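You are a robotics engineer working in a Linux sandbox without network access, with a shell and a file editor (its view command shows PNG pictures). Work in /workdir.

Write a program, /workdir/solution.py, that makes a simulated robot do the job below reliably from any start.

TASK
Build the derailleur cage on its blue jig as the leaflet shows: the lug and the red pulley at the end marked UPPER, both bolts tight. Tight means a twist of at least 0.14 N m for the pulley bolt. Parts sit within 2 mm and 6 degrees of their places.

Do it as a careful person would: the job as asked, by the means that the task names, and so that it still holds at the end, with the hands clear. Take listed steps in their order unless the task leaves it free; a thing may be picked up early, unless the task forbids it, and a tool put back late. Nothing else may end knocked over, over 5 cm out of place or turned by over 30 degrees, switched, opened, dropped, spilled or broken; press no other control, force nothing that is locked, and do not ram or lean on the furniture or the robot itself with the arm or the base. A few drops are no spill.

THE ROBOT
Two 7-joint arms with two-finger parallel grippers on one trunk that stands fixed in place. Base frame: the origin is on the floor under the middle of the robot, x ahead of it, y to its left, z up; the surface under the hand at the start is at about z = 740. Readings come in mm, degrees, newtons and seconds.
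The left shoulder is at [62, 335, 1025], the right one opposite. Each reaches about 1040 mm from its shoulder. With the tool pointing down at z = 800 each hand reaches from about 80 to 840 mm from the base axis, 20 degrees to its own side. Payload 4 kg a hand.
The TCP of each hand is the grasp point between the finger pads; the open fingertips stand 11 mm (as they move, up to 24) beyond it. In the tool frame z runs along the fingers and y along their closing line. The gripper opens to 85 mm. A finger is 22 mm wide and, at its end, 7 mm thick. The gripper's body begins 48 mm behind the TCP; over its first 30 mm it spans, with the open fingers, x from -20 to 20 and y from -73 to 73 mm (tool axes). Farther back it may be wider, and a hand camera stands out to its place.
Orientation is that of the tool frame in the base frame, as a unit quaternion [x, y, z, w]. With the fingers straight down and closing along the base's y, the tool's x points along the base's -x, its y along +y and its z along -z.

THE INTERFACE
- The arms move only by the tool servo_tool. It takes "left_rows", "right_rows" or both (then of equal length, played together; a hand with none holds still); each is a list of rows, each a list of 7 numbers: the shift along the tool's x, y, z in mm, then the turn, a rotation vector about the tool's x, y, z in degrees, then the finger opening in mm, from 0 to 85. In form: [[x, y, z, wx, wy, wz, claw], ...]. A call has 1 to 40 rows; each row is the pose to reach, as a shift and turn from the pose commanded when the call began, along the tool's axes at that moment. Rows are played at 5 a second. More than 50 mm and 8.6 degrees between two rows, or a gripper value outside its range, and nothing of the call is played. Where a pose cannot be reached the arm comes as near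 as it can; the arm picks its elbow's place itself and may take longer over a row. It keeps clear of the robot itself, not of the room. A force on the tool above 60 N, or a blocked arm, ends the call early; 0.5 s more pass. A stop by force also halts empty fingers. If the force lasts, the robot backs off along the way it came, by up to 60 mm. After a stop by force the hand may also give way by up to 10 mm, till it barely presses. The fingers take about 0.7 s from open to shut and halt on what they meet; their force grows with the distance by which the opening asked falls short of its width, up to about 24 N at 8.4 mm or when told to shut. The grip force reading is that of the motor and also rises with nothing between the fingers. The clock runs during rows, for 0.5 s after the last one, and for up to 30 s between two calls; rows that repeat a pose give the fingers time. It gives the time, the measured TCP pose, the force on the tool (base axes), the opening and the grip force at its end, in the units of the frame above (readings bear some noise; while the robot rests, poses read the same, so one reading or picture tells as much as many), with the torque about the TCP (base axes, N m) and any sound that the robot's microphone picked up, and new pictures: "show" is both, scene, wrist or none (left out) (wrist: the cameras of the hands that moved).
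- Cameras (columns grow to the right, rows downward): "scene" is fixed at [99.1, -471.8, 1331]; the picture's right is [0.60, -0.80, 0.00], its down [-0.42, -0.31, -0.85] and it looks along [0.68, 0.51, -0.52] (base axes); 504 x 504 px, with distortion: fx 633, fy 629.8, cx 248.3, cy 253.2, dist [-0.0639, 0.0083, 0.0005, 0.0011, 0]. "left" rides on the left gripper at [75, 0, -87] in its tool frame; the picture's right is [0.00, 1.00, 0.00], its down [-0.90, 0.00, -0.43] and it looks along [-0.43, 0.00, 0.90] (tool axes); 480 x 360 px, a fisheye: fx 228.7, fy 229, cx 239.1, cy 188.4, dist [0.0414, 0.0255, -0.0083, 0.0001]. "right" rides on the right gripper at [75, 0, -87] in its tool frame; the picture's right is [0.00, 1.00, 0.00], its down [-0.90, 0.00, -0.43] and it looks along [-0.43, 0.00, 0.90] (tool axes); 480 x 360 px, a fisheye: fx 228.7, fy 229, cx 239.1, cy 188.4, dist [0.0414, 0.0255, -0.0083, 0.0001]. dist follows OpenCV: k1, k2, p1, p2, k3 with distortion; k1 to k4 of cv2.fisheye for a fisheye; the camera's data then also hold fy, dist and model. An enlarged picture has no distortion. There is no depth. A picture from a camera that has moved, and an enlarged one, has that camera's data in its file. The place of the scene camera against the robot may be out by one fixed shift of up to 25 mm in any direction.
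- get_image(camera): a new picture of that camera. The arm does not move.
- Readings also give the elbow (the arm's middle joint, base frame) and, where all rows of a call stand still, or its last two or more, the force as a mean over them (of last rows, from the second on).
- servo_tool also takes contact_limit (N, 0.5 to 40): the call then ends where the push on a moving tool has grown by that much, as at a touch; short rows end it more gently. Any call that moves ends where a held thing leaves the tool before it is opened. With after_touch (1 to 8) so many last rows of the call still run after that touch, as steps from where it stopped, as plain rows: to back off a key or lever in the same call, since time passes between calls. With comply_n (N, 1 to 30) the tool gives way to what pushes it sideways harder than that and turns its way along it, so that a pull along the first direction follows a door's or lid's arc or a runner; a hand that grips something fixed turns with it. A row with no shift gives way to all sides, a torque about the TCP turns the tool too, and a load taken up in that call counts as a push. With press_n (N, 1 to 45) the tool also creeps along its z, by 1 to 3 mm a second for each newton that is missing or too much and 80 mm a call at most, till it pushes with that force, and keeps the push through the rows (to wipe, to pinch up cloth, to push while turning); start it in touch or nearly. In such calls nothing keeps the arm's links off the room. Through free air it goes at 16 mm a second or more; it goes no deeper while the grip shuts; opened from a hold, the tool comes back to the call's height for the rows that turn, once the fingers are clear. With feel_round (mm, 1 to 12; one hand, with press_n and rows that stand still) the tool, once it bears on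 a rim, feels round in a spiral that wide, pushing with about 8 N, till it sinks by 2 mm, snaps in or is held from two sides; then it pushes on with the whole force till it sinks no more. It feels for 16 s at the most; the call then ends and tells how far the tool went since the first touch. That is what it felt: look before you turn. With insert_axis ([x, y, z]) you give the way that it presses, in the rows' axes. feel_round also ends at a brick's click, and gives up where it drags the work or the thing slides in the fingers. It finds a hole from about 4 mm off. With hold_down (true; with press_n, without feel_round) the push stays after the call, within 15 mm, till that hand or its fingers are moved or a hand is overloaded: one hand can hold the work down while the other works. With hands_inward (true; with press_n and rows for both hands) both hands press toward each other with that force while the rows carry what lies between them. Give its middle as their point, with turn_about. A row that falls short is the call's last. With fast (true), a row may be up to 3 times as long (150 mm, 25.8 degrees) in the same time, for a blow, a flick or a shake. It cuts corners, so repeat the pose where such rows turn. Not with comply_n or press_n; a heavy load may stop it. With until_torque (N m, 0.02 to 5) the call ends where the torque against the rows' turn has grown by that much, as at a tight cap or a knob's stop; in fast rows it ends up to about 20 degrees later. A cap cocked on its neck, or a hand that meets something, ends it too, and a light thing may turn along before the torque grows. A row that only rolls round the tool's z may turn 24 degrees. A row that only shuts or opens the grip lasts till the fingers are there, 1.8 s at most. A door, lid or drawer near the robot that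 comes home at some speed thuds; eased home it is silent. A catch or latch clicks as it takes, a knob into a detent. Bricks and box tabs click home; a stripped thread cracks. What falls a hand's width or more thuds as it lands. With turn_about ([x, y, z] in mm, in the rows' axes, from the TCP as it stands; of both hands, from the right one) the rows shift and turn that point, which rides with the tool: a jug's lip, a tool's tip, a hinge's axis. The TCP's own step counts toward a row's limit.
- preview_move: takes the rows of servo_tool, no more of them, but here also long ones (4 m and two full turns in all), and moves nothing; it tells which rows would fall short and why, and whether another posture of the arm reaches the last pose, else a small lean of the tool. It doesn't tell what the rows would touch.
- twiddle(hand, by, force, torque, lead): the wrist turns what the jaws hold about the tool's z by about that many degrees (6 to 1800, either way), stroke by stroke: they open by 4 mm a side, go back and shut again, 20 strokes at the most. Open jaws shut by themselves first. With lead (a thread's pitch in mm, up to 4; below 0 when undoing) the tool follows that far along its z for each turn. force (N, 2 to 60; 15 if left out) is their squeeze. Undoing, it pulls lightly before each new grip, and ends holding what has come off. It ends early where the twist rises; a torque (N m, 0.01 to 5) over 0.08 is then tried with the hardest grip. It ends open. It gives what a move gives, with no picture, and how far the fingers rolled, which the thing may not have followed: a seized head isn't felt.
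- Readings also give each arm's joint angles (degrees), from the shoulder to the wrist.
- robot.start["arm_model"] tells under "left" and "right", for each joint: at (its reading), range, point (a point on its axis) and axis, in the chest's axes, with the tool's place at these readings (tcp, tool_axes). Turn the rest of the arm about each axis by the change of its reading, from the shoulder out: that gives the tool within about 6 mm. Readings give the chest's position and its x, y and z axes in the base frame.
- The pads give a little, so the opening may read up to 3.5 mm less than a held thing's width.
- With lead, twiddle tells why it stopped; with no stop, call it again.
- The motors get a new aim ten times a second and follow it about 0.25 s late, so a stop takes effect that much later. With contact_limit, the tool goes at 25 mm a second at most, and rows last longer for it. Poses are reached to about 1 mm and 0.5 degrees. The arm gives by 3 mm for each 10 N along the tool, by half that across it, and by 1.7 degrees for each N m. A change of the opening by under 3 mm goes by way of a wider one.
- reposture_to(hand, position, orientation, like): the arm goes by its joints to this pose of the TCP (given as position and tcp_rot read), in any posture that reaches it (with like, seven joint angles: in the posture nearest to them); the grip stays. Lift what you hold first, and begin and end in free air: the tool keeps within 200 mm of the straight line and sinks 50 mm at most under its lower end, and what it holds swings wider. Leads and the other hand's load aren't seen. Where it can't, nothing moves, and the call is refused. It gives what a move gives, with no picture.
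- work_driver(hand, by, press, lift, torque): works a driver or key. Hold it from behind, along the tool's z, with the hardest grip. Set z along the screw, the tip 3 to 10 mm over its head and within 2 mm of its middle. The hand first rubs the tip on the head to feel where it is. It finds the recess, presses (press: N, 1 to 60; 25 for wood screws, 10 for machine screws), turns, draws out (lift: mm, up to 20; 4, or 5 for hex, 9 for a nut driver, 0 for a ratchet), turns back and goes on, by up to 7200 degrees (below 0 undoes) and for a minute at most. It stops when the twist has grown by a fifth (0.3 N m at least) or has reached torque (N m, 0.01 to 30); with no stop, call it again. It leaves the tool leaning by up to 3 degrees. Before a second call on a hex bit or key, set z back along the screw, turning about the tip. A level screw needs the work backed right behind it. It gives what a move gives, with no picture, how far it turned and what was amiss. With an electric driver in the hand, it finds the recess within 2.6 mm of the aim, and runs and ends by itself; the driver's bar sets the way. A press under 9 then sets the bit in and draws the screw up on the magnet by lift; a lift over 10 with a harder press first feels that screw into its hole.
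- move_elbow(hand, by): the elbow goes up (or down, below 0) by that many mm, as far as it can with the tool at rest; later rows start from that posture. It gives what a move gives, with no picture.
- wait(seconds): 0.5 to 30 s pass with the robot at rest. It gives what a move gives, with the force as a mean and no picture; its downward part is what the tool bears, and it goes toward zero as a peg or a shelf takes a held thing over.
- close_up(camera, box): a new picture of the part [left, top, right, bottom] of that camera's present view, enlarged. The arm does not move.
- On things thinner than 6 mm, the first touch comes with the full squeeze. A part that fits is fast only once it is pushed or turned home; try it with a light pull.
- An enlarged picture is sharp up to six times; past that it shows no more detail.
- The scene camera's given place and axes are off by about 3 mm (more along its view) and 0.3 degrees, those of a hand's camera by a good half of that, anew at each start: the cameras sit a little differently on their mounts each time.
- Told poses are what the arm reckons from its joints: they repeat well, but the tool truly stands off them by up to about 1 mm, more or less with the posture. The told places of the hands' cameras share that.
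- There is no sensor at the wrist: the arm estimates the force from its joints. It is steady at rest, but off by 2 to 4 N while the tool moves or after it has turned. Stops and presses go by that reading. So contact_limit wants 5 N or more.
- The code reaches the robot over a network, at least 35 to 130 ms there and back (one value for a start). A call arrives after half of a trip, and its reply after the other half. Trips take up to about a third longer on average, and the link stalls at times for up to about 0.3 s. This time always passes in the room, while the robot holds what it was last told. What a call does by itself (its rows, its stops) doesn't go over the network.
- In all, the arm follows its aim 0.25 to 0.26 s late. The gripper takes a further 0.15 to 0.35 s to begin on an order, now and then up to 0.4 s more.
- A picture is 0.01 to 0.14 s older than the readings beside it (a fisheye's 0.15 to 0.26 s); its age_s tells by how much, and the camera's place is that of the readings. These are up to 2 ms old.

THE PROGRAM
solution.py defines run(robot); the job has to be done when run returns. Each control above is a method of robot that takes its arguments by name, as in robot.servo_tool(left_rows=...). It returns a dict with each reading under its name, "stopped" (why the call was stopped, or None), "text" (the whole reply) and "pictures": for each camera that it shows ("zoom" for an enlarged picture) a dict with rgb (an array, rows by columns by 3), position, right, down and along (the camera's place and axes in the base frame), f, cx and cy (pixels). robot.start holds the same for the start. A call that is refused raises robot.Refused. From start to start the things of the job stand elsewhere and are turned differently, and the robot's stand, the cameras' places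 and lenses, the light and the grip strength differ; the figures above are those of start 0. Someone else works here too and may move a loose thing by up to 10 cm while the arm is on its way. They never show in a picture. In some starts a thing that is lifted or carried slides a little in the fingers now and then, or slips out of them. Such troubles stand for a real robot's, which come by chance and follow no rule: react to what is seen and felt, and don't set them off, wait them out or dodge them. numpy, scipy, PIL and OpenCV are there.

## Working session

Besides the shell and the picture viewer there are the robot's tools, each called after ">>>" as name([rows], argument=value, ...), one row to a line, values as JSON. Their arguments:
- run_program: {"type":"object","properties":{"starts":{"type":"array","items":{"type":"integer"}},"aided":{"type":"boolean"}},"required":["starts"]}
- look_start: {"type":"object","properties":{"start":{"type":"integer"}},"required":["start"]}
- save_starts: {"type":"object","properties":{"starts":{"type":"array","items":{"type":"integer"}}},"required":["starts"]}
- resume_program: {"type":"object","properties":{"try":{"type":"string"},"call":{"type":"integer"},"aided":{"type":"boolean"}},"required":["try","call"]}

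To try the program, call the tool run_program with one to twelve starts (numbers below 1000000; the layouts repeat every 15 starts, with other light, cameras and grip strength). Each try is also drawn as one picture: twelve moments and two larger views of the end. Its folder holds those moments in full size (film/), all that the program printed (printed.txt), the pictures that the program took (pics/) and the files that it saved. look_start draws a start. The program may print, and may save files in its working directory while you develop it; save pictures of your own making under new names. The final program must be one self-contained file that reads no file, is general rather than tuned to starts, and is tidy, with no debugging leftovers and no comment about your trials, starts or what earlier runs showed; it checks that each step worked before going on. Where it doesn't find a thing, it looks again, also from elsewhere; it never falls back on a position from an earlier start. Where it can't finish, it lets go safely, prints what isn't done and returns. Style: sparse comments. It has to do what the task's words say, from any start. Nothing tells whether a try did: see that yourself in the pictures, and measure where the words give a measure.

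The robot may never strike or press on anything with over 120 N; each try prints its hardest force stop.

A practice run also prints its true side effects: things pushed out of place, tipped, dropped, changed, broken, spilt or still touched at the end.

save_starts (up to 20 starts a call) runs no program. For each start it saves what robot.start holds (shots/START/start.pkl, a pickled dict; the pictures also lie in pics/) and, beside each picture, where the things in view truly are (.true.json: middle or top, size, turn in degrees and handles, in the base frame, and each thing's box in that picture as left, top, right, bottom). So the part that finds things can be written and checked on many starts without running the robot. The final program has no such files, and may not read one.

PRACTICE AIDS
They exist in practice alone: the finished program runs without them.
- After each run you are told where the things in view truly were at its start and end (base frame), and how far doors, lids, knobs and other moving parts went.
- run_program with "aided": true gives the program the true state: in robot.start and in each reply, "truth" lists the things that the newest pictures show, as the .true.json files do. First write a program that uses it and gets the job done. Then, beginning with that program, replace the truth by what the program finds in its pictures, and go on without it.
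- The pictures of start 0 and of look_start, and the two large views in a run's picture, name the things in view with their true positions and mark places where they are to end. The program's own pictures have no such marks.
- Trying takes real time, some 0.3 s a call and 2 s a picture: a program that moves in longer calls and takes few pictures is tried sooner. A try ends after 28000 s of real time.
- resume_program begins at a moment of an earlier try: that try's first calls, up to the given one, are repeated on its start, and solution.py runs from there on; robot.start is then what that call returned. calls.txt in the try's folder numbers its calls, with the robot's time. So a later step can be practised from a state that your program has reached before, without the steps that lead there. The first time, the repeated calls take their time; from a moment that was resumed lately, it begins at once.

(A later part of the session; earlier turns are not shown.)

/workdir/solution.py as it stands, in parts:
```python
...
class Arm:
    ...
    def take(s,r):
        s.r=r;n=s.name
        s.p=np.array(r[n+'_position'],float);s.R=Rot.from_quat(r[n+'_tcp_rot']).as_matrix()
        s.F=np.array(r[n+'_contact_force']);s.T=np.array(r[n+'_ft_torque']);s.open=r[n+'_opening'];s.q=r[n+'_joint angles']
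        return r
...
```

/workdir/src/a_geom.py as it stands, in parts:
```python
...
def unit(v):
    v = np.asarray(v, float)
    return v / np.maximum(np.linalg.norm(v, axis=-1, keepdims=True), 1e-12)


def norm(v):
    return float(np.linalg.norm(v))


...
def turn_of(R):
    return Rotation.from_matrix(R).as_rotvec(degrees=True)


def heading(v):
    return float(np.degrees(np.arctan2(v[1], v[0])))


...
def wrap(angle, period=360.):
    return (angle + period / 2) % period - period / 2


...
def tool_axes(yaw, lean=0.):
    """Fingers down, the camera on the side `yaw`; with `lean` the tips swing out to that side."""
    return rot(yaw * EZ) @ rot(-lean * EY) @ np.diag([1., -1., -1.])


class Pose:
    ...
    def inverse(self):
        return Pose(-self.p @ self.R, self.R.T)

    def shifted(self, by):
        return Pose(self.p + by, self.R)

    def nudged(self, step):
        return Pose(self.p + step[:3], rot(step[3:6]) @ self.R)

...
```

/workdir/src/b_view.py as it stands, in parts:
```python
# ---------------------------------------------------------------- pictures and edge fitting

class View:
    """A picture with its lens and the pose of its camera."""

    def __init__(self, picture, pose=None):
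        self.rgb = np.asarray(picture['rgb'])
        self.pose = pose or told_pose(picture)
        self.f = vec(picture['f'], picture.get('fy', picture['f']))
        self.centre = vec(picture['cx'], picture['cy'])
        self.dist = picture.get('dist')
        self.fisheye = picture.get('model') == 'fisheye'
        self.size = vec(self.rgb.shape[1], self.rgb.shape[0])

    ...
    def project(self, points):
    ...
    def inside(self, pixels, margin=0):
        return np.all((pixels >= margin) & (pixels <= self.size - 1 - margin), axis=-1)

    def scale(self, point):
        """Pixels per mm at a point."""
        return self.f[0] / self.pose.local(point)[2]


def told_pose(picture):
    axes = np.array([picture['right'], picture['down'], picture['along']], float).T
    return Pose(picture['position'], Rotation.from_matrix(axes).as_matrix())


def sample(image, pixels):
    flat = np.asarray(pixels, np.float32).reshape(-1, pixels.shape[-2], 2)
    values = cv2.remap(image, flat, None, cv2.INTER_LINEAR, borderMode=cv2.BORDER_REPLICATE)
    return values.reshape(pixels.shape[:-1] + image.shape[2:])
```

View /workdir/pics/a.png

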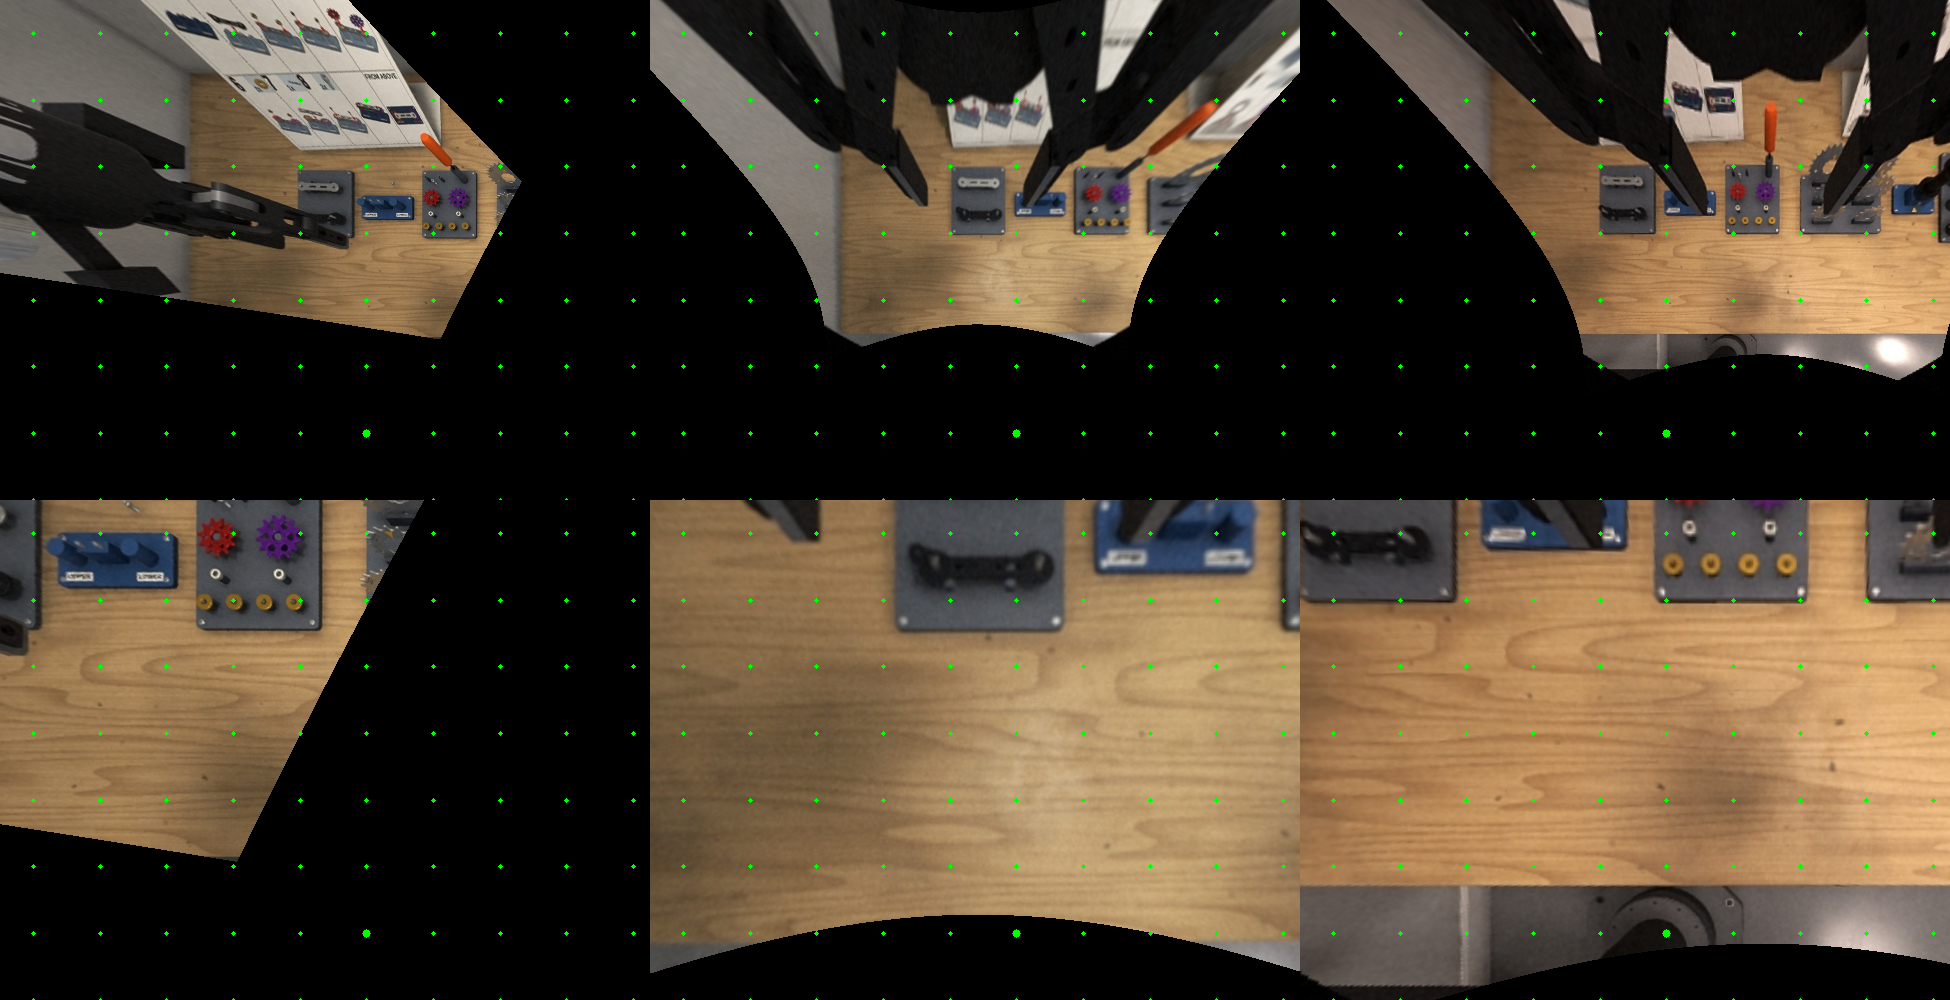

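View /workdir/pics/b.png

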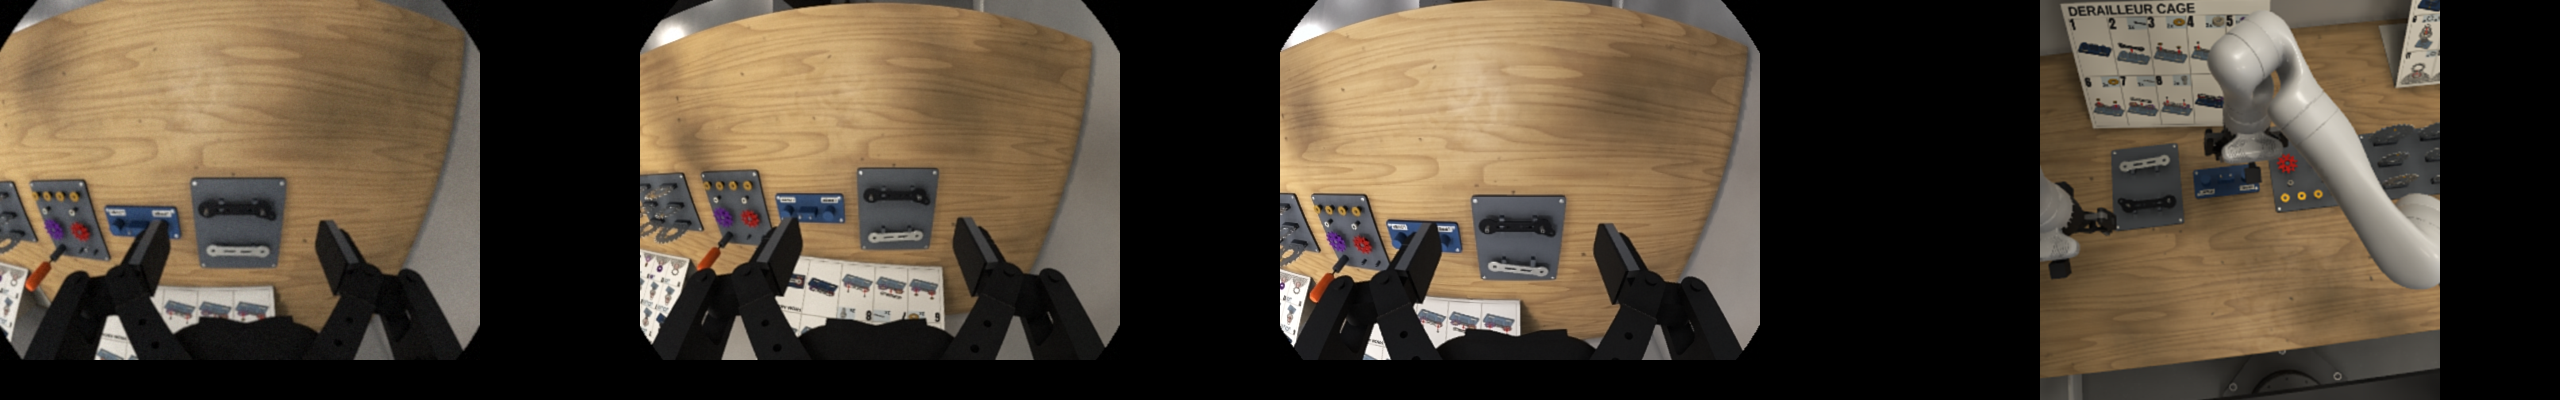

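```bash
cd /workdir; cat >> src/b_view.py <<'E'
def smooth(image, sigma):
    return cv2.GaussianBlur(np.asarray(image, np.float32), (0, 0), sigma)


def line(a, b, count, outward):
    """Edges are rows of a point, a tangent and the direction out of the thing."""
    a, b = vec(*a), vec(*b)
    points = a + (b - a) * np.linspace(0, 1, count)[:, None]
    return np.hstack([points, np.tile(unit(b - a), (count, 1)), np.tile(outward, (count, 1))])


def arc(centre, radius, count, start=0., end=None, hole=False, u=EX, v=EY):
    angles = np.linspace(start, start + 360, count, endpoint=False) if end is None else np.linspace(start, end, count)
    cos, sin = np.cos(np.radians(angles))[:, None], np.sin(np.radians(angles))[:, None]
    radial = cos * u + sin * v
    return np.hstack([vec(*centre) + radius * radial, cos * v - sin * u, -radial if hole else radial])


def placed(edges, pose):
    return np.hstack([pose(edges[:, :3]), edges[:, 3:6] @ pose.R.T, edges[:, 6:] @ pose.R.T])


def edge_pixels(view, edges):
    pixels = view.project(edges[:, :3])
    along = unit(view.project(edges[:, :3] + .05 * edges[:, 3:6]) - pixels)
    across = np.c_[-along[:, 1], along[:, 0]]
    outward = (across * (view.project(edges[:, :3] + .05 * edges[:, 6:]) - pixels)).sum(1)
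    return pixels, across * np.where(outward < 0, -1, 1)[:, None]


def find_edges(field, pixels, across, reach):
    """The strongest step near each pixel: a fall outward in a one-channel field, any change in a colour one."""
    steps = np.linspace(-reach, reach, 2 * int(max(reach * 2, 6)) + 1)
    probes = pixels[:, None] + steps[None, :, None] * across[:, None]
    change = sample(field, probes - across[:, None]) - sample(field, probes + across[:, None])
    if change.ndim == 3:
        change = np.linalg.norm(change, axis=2)
    left, mid, right = change[:, :-2], change[:, 1:-1], change[:, 2:]
    peaks = np.where((mid >= left) & (mid >= right), mid, 0)
    best = (peaks * (1 - .5 * (steps[1:-1] / reach) ** 2)).argmax(1)
    left, mid, right, strength = (a[np.arange(len(best)), best] for a in (left, mid, right, peaks))
    between = np.clip(.5 * (right - left) / np.maximum(2 * mid - left - right, 1e-6), -.5, .5)
    return steps[best + 1] + between * (steps[1] - steps[0]), strength


def fit_pose(sights, outline, pose, spread, reaches=(1.2, .7, .4, .25), floor=3.):
    """Moves a pose until the outline lies on edges in the (view, field) pairs; gives it and the share that fits."""
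    start, total, share = pose, np.zeros(6), 0.
    stiffness = np.diag(1 / np.maximum(np.asarray(spread, float), 1e-4) ** 2)
    for reach in reaches:
        slopes, offsets, found = [], [], []
        for view, field in sights:
            edges = placed(outline(pose.local(view.pose.p)), pose)
            pixels, across = edge_pixels(view, edges)
            keep = view.inside(pixels, 4) & view.shows(edges[:, :3])
            if not keep.any():
                continue
            points, pixels, across = edges[keep, :3], pixels[keep], across[keep]
            scale = view.scale(points.mean(0))
            offset, strength = find_edges(field, pixels, across, max(reach * scale, 2.))
            moves = [*np.eye(3), *(np.radians(np.cross(e, points - pose.p)) for e in np.eye(3))]
            slopes.append(np.stack([((view.project(points + .1 * m) - pixels) * across).sum(1) * 10 for m in moves], 1))
            offsets.append(offset)
            found.append(strength > floor)
        if not slopes:
            return pose, 0.
        slopes, offsets, found = np.vstack(slopes), np.concatenate(offsets), np.concatenate(found)
        step, width = np.zeros(6), max(reach * scale, 2.)
        for width in (width, width / 2, max(width / 4, 1.), max(width / 4, 1.)):
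            weight = found / (1 + ((offsets - slopes @ step) / width) ** 2) ** 2 * min(1., 30 / len(found))
            step = np.linalg.solve(slopes.T * weight @ slopes + stiffness,
                                   slopes.T * weight @ offsets - stiffness @ total)
        total = total + step
        pose = start.nudged(total)
        share = float(np.mean(found & (abs(offsets - slopes @ step) < 1.3))) * min(1., len(found) / 12)
    return pose, share


E
python3 - <<'E'
s=open('/workdir/src/b_view.py').read()
s=s.replace('''    def __init__(self, picture, pose=None):
''','''    def __init__(self, picture, pose=None, hand=None, opening=0.):
        self.hand, self.opening = hand, opening
''')
s=s.replace('''    def scale(self, point):''','''    def shows(self, points):
        """Which points the camera's own gripper leaves in sight."""
        points = np.asarray(points, float)
        clear = np.ones(points.shape[:-1], bool)
        if self.hand is not None:
            eye = self.hand.local(self.pose.p)
            way = self.hand.local(points) - eye + 1e-9
            for low, high in gripper_boxes(self.opening):
                a, b = (low - eye) / way, (high - eye) / way
                enter, leave = np.minimum(a, b).max(-1), np.maximum(a, b).min(-1)
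                clear &= (enter > leave) | (enter > 1) | (leave < 0)
        return clear

    def scale(self, point):''')
open('/workdir/src/b_view.py','w').write(s)
E
cat > src/c_arm.py <<'E'
# ---------------------------------------------------------------- the hands

WIDE_OPEN = 85.
CAMERA_MOUNT = Pose([75, 0, -87], rot(-25.47 * EY) @ rot(90 * EZ))


def tip_length(opening):
    """How far the fingertips stand beyond the TCP."""
    return np.sqrt(57.2 ** 2 - (opening / 2 - 5.6) ** 2) - 32.6


def gripper_boxes(opening):
    half, tip = opening / 2, tip_length(opening)
    boxes = [((-30, -45, -110), (30, 45, -60)), ((-21, -25, -60), (21, 25, -47))]
    for side in (-1, 1):
        for width, inner, outer, back, front in ((11.2, half + .2, half + 7.5, tip - 38, tip + .2),
                                                 (8, half + 7, half + 15, tip - 38, tip - 6),
                                                 (16, half * .85, half + 24, tip - 55, tip - 38),
                                                 (20, half * .5, half + 30, -60, tip - 55)):
            low, high = sorted((side * inner, side * outer))
            boxes.append(((-width, low, back), (width, high, front)))
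    return [(vec(*low), vec(*high)) for low, high in boxes]


def finger_edges(side):
    """Dark-to-light edges of an open finger's pad, in the tool frame."""
    y, tip, heel, half, corner = 42.84, 11.1, -26.58, 10.92, 4.93
    flat, rim = half - corner, vec(np.cos(.6), 0, np.sin(.6)) * corner
    edges = np.vstack([
        line((-half, y, heel + 2), (-half, y, tip - corner), 24, -EY),
        arc((-flat, y, tip - corner), corner, 6, 0, 90, u=-EX, v=EZ),
        line((-flat, y, tip), (flat, y, tip), 12, EZ),
        line(rim + (flat, y + 1.5, tip - corner), rim + (flat, y + 6, tip - corner), 14, EX),
        line((half, y + 1.74, heel + 1), (half, y + 1.74, tip - corner), 20, EY),
        line((half, y + 6.81, heel + 1), (half, y + 6.81, tip - 14), 14, -EY),
        line((-half, y + .5, heel), (-half, y + 3.5, heel), 10, -EX)])
    return edges * np.tile([1, side, 1], 3)


class Arm:
    def __init__(self, robot, name):
        self.robot, self.name = robot, name
        self.side = 1 if name == 'left' else -1
        model = robot.start['arm_model'][name]
        self.shoulder = Pose(robot.start['chest position'], np.array(robot.start['chest axes']).T)(model['point'][1])
        self.lens = View(robot.start['pictures'][name], CAMERA_MOUNT)
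        self.read(robot.start)
        self.told_offset = self.pose.local(robot.start['pictures'][name]['position'])
        self.aim, self.doubt, self.claw = self.pose, .2, WIDE_OPEN
        wound = np.sign(model['axis'][6][2]) * model['at'][6]
        self.yaw = wound + wrap(self.yaw_of(self.pose.R) - wound)

    @staticmethod
    def yaw_of(R):
        return wrap(heading(R[:, 1]) + 90)

    def read(self, reply):
        def value(key):
            return reply[f'{self.name}_{key}']
        self.reply = reply
        self.pose = Pose(value('position'), Rotation.from_quat(value('tcp_rot')).as_matrix())
        self.force, self.torque = vec(*value('contact_force')), vec(*value('ft_torque'))
        self.opening, self.elbow = value('opening'), vec(*value('elbow'))
        return reply

    def resync(self, reply):
        """Takes the readings of a call that chose its own end pose."""
        self.read(reply)
        self.aim, self.doubt = self.pose, 1.
        self.yaw += wrap(self.yaw_of(self.pose.R) - self.yaw)
        return reply

    def play(self, poses, claws, pressing=False, **options):
        """Rows are relative to the commanded pose, so that is tracked through the scatter of the readings."""
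        start = self.aim
        rows = [[*map(float, start.local(pose.p)), *map(float, turn_of(start.R.T @ pose.R)), float(claw)]
                for pose, claw in zip(poses, claws)]
        reply = self.read(self.robot.servo_tool(**{f'{self.name}_rows': np.round(rows, 4).tolist()}, **options))
        self.aim, self.claw = poses[-1], claws[-1]
        self.doubt += (norm(self.aim.p - start.p) / 200) ** 2 + .01
        if reply['stopped'] and 'press_n' not in options:
            way = unit(self.aim.p - start.p)
            self.aim = self.aim.shifted(way * (way @ (self.pose.p - self.aim.p)))
        shift, turn = self.pose.p - self.aim.p, turn_of(self.pose.R @ self.aim.R.T)
        if 'press_n' in options or norm(turn) > 1.5 or norm(shift) > (8 if pressing else 2):
            self.aim, self.doubt = self.pose, 1.
        elif not pressing and not reply['stopped'] and norm(self.aim.p - start.p) > 1:
            gain = self.doubt = self.doubt / (1 + self.doubt)
            self.aim = self.aim.nudged(np.r_[gain * shift, .3 * turn * (norm(rows[-1][3:6]) > 1)])
        self.yaw += wrap(self.yaw_of(self.aim.R) - self.yaw)
        return reply

    def path(self, goals, step):
        poses, at, yaw = [], self.aim, self.yaw
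        for goal in goals:
            turn = self.yaw_of(goal.R) - yaw if norm(goal.R - at.R) > 1e-6 else 0.
            first = rot(-yaw * EZ) @ at.R
            swing = turn_of(rot(-(yaw + turn) * EZ) @ goal.R @ first.T)
            count = int(np.ceil(max(norm(goal.p - at.p) / step, np.hypot(turn, norm(swing)) / 7.8, 1e-3)))
            for t in np.arange(1, count + 1) / count:
                poses.append(Pose(at.p + t * (goal.p - at.p), rot((yaw + t * turn) * EZ) @ rot(t * swing) @ first))
            at, yaw = goal, yaw + turn
        return poses

    def move(self, *goals, claw=None, step=35., settle=0, **options):
        """Goes through the goals; tells whether it arrived."""
        poses = self.path(goals, step) + [goals[-1]] * settle
        while poses:
            count = 1
            while count < min(40, len(poses)) and norm(turn_of(self.aim.R.T @ poses[count].R)) < 165:
                count += 1
            if self.play(poses[:count], [self.claw if claw is None else claw] * count, **options)['stopped']:
                return False
            poses = poses[count:]
        return norm(self.pose.p - goals[-1].p) < 2.5

    def shift(self, by, **options):
        return self.move(self.aim.shifted(by), **options)

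    def grip(self, *claws):
        self.play([self.aim] * len(claws), claws)

    def rest(self, seconds=.5):
        self.read(self.robot.wait(seconds=seconds))

    def view_of(self, picture):
        told = told_pose(picture)
        R = told.R @ CAMERA_MOUNT.R.T
        self.told_offset += .15 * ((told.p - self.pose.p) @ R - self.told_offset)
        hand = Pose(told.p - R @ self.told_offset, R)
        return View(picture, hand @ self.lens.pose, hand, self.opening)

    def look(self):
        return self.view_of(self.robot.get_image(camera=self.name)['pictures'][self.name])

    def zoom(self, point, radius):
        local = self.pose.local(point)
        half = float(np.clip(radius / norm(local - self.lens.pose.p) * self.lens.f[0], 34, 130))
        middle = np.clip(self.lens.project(local), half, self.lens.size - half)
        box = np.round(np.r_[middle - half, middle + half]).tolist()
        return self.view_of(self.robot.close_up(camera=self.name, box=box)['pictures']['zoom'])

    def calibrate(self):
        """Finds how the camera sits on its mount from the outline of the open fingers."""
        grid = np.stack(np.meshgrid(*[np.arange(-6, 6.1, .5)] * 3), -1).reshape(-1, 3)
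        sights, score = [], 0
        for side in (-1, 1):
            view = self.zoom(self.pose([0, 47 * side, -9]), 24)
            view.pose, view.hand = CAMERA_MOUNT, None
            grey = view.rgb.mean(2)
            edges = finger_edges(side)[::2]
            across = 3 * edge_pixels(view, edges)[1]
            pixels, soft = view.project(edges[:, :3] + grid[:, None]), smooth(np.log(grey + 10), 2.5)
            score = score + np.clip(sample(soft, pixels + across) - sample(soft, pixels - across), -.1, .5).mean(1)
            sights.append((view, -smooth(grey, .8)))
        edges = np.vstack([finger_edges(-1), finger_edges(1)])
        fingers, share = fit_pose(sights, lambda eye: edges, Pose(grid[score.argmax()]),
                                  (3, 3, 3, .2, .2, .2), (.7, .4, .25, .25), 2.5)
        if share > .6:
            self.lens.pose = fingers.inverse() @ CAMERA_MOUNT
        note('calibration', self.name, share, self.lens.pose.p - CAMERA_MOUNT.p, turn_of(fingers.R))  #D
        return share > .6


E
cat > src/z_debug.py <<'E'
import pickle as _pk, time as _time
np.set_printoptions(precision=2, suppress=True, linewidth=200)
_N = [0]; _LOG = []
def note(*a):
    print(f'[{_N[0]}]', *[round(x, 2) if isinstance(x, float) else x for x in a], flush=True)
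def keep(tag, **data):
    with open('keep.pkl', 'ab') as f: _pk.dump((_N[0], tag, _plain(data)), f)
def _plain(x):
    if isinstance(x, Pose): return ('Pose', x.p, x.R)
    if isinstance(x, View): return ('View', {k: _plain(v) for k, v in x.__dict__.items() if not k.startswith('_')})
    if isinstance(x, dict): return {k: _plain(v) for k, v in x.items()}
    if isinstance(x, list): return [_plain(v) for v in x]
    return x
class Counted:
    def __init__(s, r):
        s._r = r; s.start = r.start; s.Refused = r.Refused; s.truth = r.start.get('truth')
    def __getattr__(s, n):
        f = getattr(s._r, n)
        def call(**k):
            _N[0] += 1
            r = f(**k)
            if r.get('truth'): s.truth = r['truth']
            extra = [l for l in r['text'].split('\n') if not l.startswith(('time_s', 'left_', 'right_', 'chest', 'left joints', 'right joints')) and 'of its own' not in l and l.strip()]
            if extra and n not in ('preview_move', 'get_image'): note('  ' + n, ' | '.join(extra).replace('the force on the tool changed by as much as was asked; the commanded pose now lies on the row\'s line, as far along as the tool got', 'touch'))
            return r
        return call
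E
cat > dev/e2.py <<'E'
def run(robot):
    robot=Counted(robot)
    L=Arm(robot,'left');R=Arm(robot,'right')
    L.calibrate();R.calibrate()
    R.move(Pose([480,-380,1000],tool_axes(0)))
    L.move(Pose([560,250,950],tool_axes(0)),settle=1)
    L.calibrate();R.calibrate()
    def views(A,name,c,items,poses):
        for yaw,lean,h in poses:
            Rm=tool_axes(yaw,lean);p=vec(*c)-Rm@vec(15,0,h)
            A.move(Pose(p,Rm),settle=2);note(name,yaw,lean,A.pose.p-p,A.aim.p-p,A.reply[A.name+'_joint angles'],A.elbow)
            for tag,P,r in items:keep(tag,view=A.zoom(vec(*P),r))
            keep(name+' wide',view=A.look())
    std=[(-90,0,65),(0,0,65),(0,22,65),(90,0,65)]
    views(L,'outer',[601,314,765],[('outer',[601,314+d,767],30) for d in (-45,0,45)],std)
    views(L,'inner',[698,314,762],[('inner',[698,314+d,762],34) for d in (-32,32)],[(90,0,65),(0,22,65),(-90,0,65)])
    views(L,'jig',[630,130,765],[('jig',[630,130,775],22),('jig',[630,130-50,755],42),('jig',[630,180,755],42)],std)
    L.move(Pose([500,400,950],tool_axes(0)))
    R.move(Pose([560,-50,950],tool_axes(0)))
    views(R,'parts',[615,-15,762],[('bush',[610,-15,762],15),('shield',[576,2,762],15),('red',[658,-15,762],28),('purple',[658,-93,762],34)],[(-90,0,80),(0,0,80),(0,22,65),(90,0,65)])
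    R.move(Pose([600,-15,920],tool_axes(0)))
    views(R,'tray',[640,-55,750],[('tray',[640+a,-55+b,750],70) for a in (-55,55) for b in (-45,45)],[(0,15,190),(90,0,190)])
    R.move(Pose([480,-380,1000],tool_axes(0)))
    views(L,'bolt',[740,66,750],[('bolt',[740,66,748],15)],[(0,22,75),(-60,22,75),(-90,10,75)])
E
cat > mk.sh <<'E'
#!/bin/bash
cat src/[a-y]_*.py src/z_debug.py "$@" > solution.py; python3 -m py_compile solution.py
E
chmod +x mk.sh; ./mk.sh dev/e2.py
```

```text
(no output)
```

>>> run_program(starts=[10], aided=true)

```text
start 10: the program ran to its end; ended at 88 s after 113 calls; force stops 0; side effects: none; picture: runs/007_start10/film.png
truly, at the start (base frame, mm): outer cage plate middle [601.0, 314.0, 767.0], turned -90.0 degrees; inner cage plate middle [698.0, 314.0, 761.0], turned -87.0 degrees; upper pulley middle [658.0, -15.0, 762.0], turned -90.0 degrees; pulley bush middle [610.0, -15.0, 762.0], turned -90.0 degrees; dust shield middle [576.0, 2.0, 761.0], turned -90.0 degrees; dust shield middle [576.0, -74.0, 761.0], turned -90.0 degrees; lower pulley middle [658.0, -93.0, 762.0], turned -90.0 degrees; pulley bush middle [610.0, -95.0, 762.0], turned -90.0 degrees; dust shield middle [576.0, -36.0, 761.0], turned -90.0 degrees; dust shield middle [576.0, -112.0, 761.0], turned -89.0 degrees; pulley bolt middle [740.0, 66.0, 747.0], turned -81.0 degrees; pulley bolt middle [759.0, -34.0, 747.0], turned -26.0 degrees; nineteen tooth sprocket middle [578.0, -256.0, 788.0], turned 90.0 degrees; hex driver middle [718.0, -103.0, 815.0], turned -90.0 degrees; seventeen tooth sprocket middle [633.0, -256.0, 784.0], turned 90.0 degrees; twenty-five tooth sprocket middle [687.0, -257.0, 801.0], turned 90.0 degrees
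truly, at the end (base frame, mm): outer cage plate middle [601.0, 314.0, 767.0], turned -90.0 degrees; inner cage plate middle [698.0, 314.0, 761.0], turned -87.0 degrees; upper pulley middle [658.0, -15.0, 762.0], turned -90.0 degrees; pulley bush middle [610.0, -15.0, 762.0], turned -90.0 degrees; dust shield middle [576.0, 2.0, 761.0], turned -90.0 degrees; dust shield middle [576.0, -74.0, 761.0], turned -90.0 degrees; lower pulley middle [658.0, -93.0, 762.0], turned -90.0 degrees; pulley bush middle [610.0, -95.0, 762.0], turned -90.0 degrees; dust shield middle [576.0, -36.0, 761.0], turned -90.0 degrees; dust shield middle [576.0, -112.0, 761.0], turned -89.0 degrees; pulley bolt middle [740.0, 66.0, 747.0], turned -81.0 degrees; pulley bolt middle [759.0, -34.0, 747.0], turned -26.0 degrees; leaflet middle [886.0, 219.0, 873.0], turned -96.0 degrees; hex driver middle [718.0, -103.0, 815.0], turned -90.0 degrees; fifteen tooth sprocket middle [578.0, -372.0, 780.0], turned 90.0 degrees; twenty-one tooth sprocket middle [633.0, -372.0, 793.0], turned 90.0 degrees
-1.07  0.93 -1.88] [ 0.05  0.1  -0.11]
[12] calibration right 0.86 [ 2.21 -0.86 -2.06] [-0.07  0.05  0.06]
[13] outer -90 0 [0.4 0.5 0. ] [0.19 0.23 0.  ] [-16.7, 47.8, -30.3, 82.6, 26.7, 56.7, 69.8] [ 355.   424.9 1310.1]
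[18] outer 0 0 [-0.2  0.   0.5] [-0.07  0.    0.16] [-2.5, 42.4, -6.7, 86.8, 5.5, 51.2, -5.7] [ 342.   348.1 1335.9]
[23] outer 0 22 [ 0.06 -0.3   0.45] [ 0.01 -0.08  0.12] [0.3, 33.0, -2.5, 116.6, 12.8, 8.7, -14.2] [ 288.9  334.  1378.1]
[28] outer 90 0 [-0.2  0.2 -0.4] [-0.05  0.05 -0.1 ] [16.6, 45.0, 23.4, 84.0, -19.8, 55.2, -78.1] [ 349.1  250.  1319.8]
[33] inner 90 0 [-0.3  0.3  0. ] [-0.1  0.1  0. ] [12.3, 57.1, 23.3, 57.6, -20.6, 69.0, -81.5] [ 408.   259.9 1251. ]
[37] inner 0 22 [ 0.06 -0.1  -0.25] [ 0.02 -0.03 -0.07] [1.4, 41.4, -0.8, 97.5, 4.9, 19.2, -6.3] [ 338.   329.  1340.1]
[41] inner -90 0 [ 0.  -0.4 -0.3] [ 0.   -0.1  -0.07] [-11.4, 59.4, -29.0, 56.3, 26.3, 69.9, 75.8] [ 412.   406.9 1241. ]
[45] jig -90 0 [-0.6 -0.1  0.2] [-0.33 -0.05  0.11] [4.2, 54.1, -29.2, 67.9, 25.9, 64.2, 55.5] [ 399.1  310.9 1273.9]
[50] jig 0 0 [0.2 0.  0.1] [0.07 0.   0.04] [16.2, 49.7, -6.9, 70.9, 6.2, 59.8, -23.8] [ 369.   246.3 1296.9]
[55] jig 0 22 [ 0.06 -0.4  -0.05] [ 0.02 -0.11 -0.01] [24.8, 39.1, -1.2, 101.9, 28.5, 21.6, -50.7] [ 302.9  224.1 1351. ]
[60] jig 90 0 [-0.2  0.6 -0.4] [-0.05  0.15 -0.1 ] [25.3, 51.7, 10.1, 66.5, -8.8, 62.4, -105.0] [ 361.   193.8 1285. ]
[67] parts -90 0 [-0.8 -0.2 -0.6] [-0.44 -0.11 -0.33] [37.5, 56.7, 17.2, 54.1, -15.0, 71.2, -112.8] [ 342.9 -120.2 1254.9]
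[73] parts 0 0 [-0.1  0.1  0.5] [-0.04  0.04  0.18] [29.1, 53.2, -2.6, 60.3, 2.5, 66.5, -31.4] [ 357.  -171.1 1276.9]
[79] parts 0 22 [-0.14 -0.1  -0.05] [-0.04 -0.03 -0.01] [41.4, 43.6, 5.6, 92.2, 19.9, 28.3, -54.1] [ 282.  -142.1 1328.8]
[85] parts 90 0 [ 0.3 -0.5  0.1] [ 0.08 -0.13  0.03] [14.9, 59.3, -33.2, 58.6, 30.0, 69.6, 45.1] [ 409. -244. 1243.]
[92] tray 0 15 [ 0.46 -0.4   0.06] [ 0.13 -0.11  0.02] [21.8, 35.4, -17.1, 83.0, 23.5, 52.2, -47.7] [ 287.1 -245.  1369. ]
[98] tray 90 0 [-0.7  0.2 -0.1] [-0.2   0.06 -0.03] [11.3, 55.2, -38.8, 46.4, 30.8, 86.1, 51.9] [ 398.1 -269.8 1267.9]
[105] bolt 0 22 [-1.6   0.7   0.28] [-1.33  0.58  0.23] [26.1, 51.5, -1.2, 74.8, 18.5, 35.0, -40.1] [ 358.   190.  1287.2]
[108] bolt -60 22 [0.7  0.22 1.48] [0.33 0.11 0.7 ] [-4.7, 61.3, -38.7, 65.0, 24.1, 46.0, 33.6] [ 424.9  367.  1230.1]
[111] bolt -90 10 [ 0.4  -0.1   0.34] [ 0.13 -0.03  0.11] [7.3, 73.1, -40.2, 28.4, 29.1, 80.6, 66.2] [ 458.9  286.  1150.9]
```

```bash
cd /workdir; head -4 runs/007*/printed.txt; cat > dev/lib.py <<'E'
import glob,pickle,sys,os
for f in sorted(glob.glob('/workdir/src/[a-z]_*.py')): exec(compile(open(f).read(),f,'exec'))
def keep(*a,**k):pass
def _un(x):
    if isinstance(x,tuple) and x and isinstance(x[0],str) and x[0]=='Pose': return Pose(x[1],x[2])
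    if isinstance(x,tuple) and x and isinstance(x[0],str) and x[0]=='View':
        v=View.__new__(View);v.__dict__.update(_un(x[1]));return v
    if isinstance(x,dict): return {k:_un(v) for k,v in x.items()}
    if isinstance(x,list): return [_un(v) for v in x]
    return x
def load(pat):
    out=[]
    for fn in sorted(glob.glob(f'/workdir/runs/{pat}/keep.pkl')):
        with open(fn,'rb') as f:
            while True:
                try:n,t,d=pickle.load(f)
                except (EOFError,pickle.UnpicklingError):break
                d=_un(d);d['n']=n;d['tag']=t;d['run']=fn.split('/')[-2];out.append(d)
    return out
def ortho(v,c,hx,hy,res,z=None,grid=None,gain=1):
    X,Y=np.meshgrid(c[0]+hx-np.arange(0,2*hx,res),c[1]+hy-np.arange(0,2*hy,res),indexing='ij')
    u=v.project(np.stack([X,Y,X*0+(c[2] if z is None else z)],-1));im=np.clip(sample(v.rgb,u)*v.inside(u)[...,None].astype(float)*gain,0,255).astype(np.uint8)
    im=np.ascontiguousarray(im)
    if grid:
        for x in np.arange(-(hx//grid)*grid,hx,grid):
            for y in np.arange(-(hy//grid)*grid,hy,grid): cv2.circle(im,(int(round((hy-y)/res)),int(round((hx-x)/res))),1+(x==0 and y==0),(0,255,0),-1)
    return im
def tile(ims,cols,name='pics/a.png',scale=1):
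    h=max(i.shape[0] for i in ims);w=max(i.shape[1] for i in ims)
    W=np.zeros((h*((len(ims)+cols-1)//cols),w*cols,3),np.uint8)
    for k,i in enumerate(ims):
        if i.ndim==2:i=np.repeat(np.clip(i,0,255)[...,None],3,2)
        W[h*(k//cols):h*(k//cols)+i.shape[0],w*(k%cols):w*(k%cols)+i.shape[1]]=i
    if scale!=1:W=cv2.resize(W,None,fx=scale,fy=scale,interpolation=cv2.INTER_AREA if scale<1 else cv2.INTER_CUBIC)
    cv2.imwrite('/workdir/'+name,W[...,::-1])
def draw(v,pts,col=(0,255,0),im=None,text=None):
    im=v.rgb.copy() if im is None else im
    for u in v.project(np.asarray(pts)[:,:3]):
        if v.inside(u):cv2.circle(im,(int(round(u[0])),int(round(u[1]))),1,col,-1)
    if text:cv2.putText(im,text,(4,18),0,.6,(255,255,0),2)
    return im
E
cat > dev/g1.py <<'E'
exec(open('/workdir/dev/lib.py').read())
K=load('007*')
def V(t):return [k['view'] for k in K if k['tag']==t]
ims=[]
for t in ('bush','shield','red','purple'):ims+=[v.rgb for v in V(t)[1:3]]
ims+=[v.rgb for v in V('bolt')]+[V('outer')[8].rgb]
tile(ims,4)
E
python3 dev/g1.py
```

```text
[2] calibration left 0.99 [-1.17  1.01 -1.83] [ 0.03  0.07 -0.12]
[4] calibration right 0.96 [ 2.07 -0.84 -2.01] [-0.06 -0.03  0.06]
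[10] calibration left 0.94 [-1.07  0.93 -1.88] [ 0.05  0.1  -0.11]
[12] calibration right 0.86 [ 2.21 -0.86 -2.06] [-0.07  0.05  0.06]
```

View /workdir/pics/a.png

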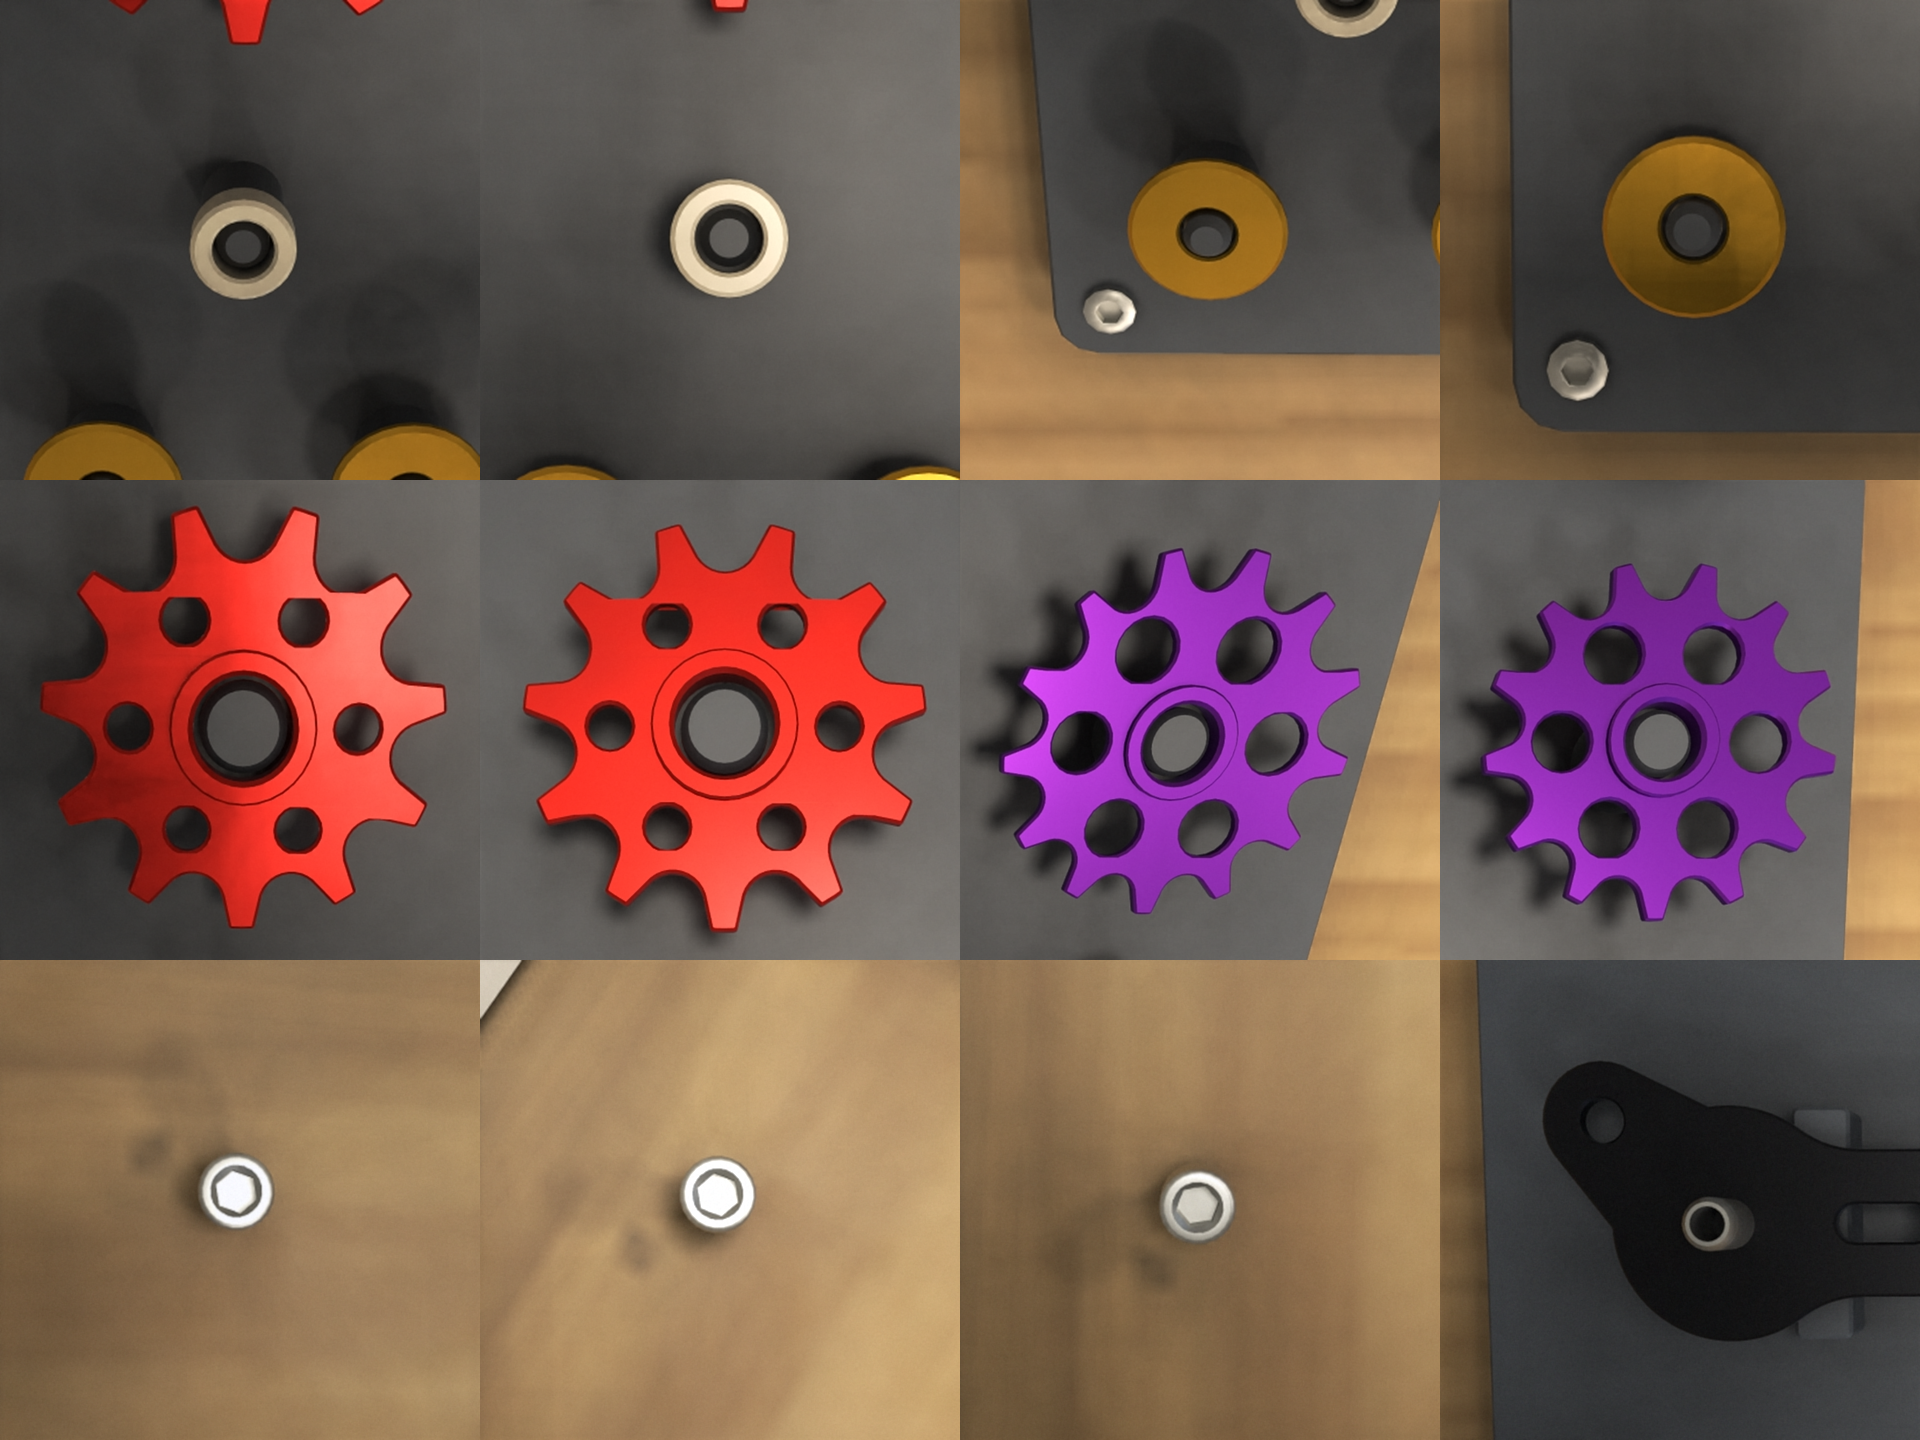

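```bash
cd /workdir; cat > dev/g1.py <<'E'
exec(open('/workdir/dev/lib.py').read())
K=load('007*')
def V(t):return [k['view'] for k in K if k['tag']==t]
def mos(vs,c,hx,hy,res,grid,gain=1):
    out=None
    for v in vs:
        i=ortho(v,c,hx,hy,res,grid=grid,gain=gain)
        out=i if out is None else np.where((out.sum(2)>0)[...,None],out,i)
    return out
tile([mos(V('outer')[3:6],[601,314,763],22,75,.08,5,2.5),mos(V('inner')[2:4],[698,314,763],22,75,.08,5),mos(V('jig')[3:6],[630,130,766],22,75,.08,5,1.3)],1)
tile([mos(V('tray')[0:4],[650,-55,748],110,90,.22,10),mos(V('jig')[3:6],[630,130,746],50,90,.22,10)],2,'pics/b.png')
E
python3 dev/g1.py
```

```text
(no output)
```

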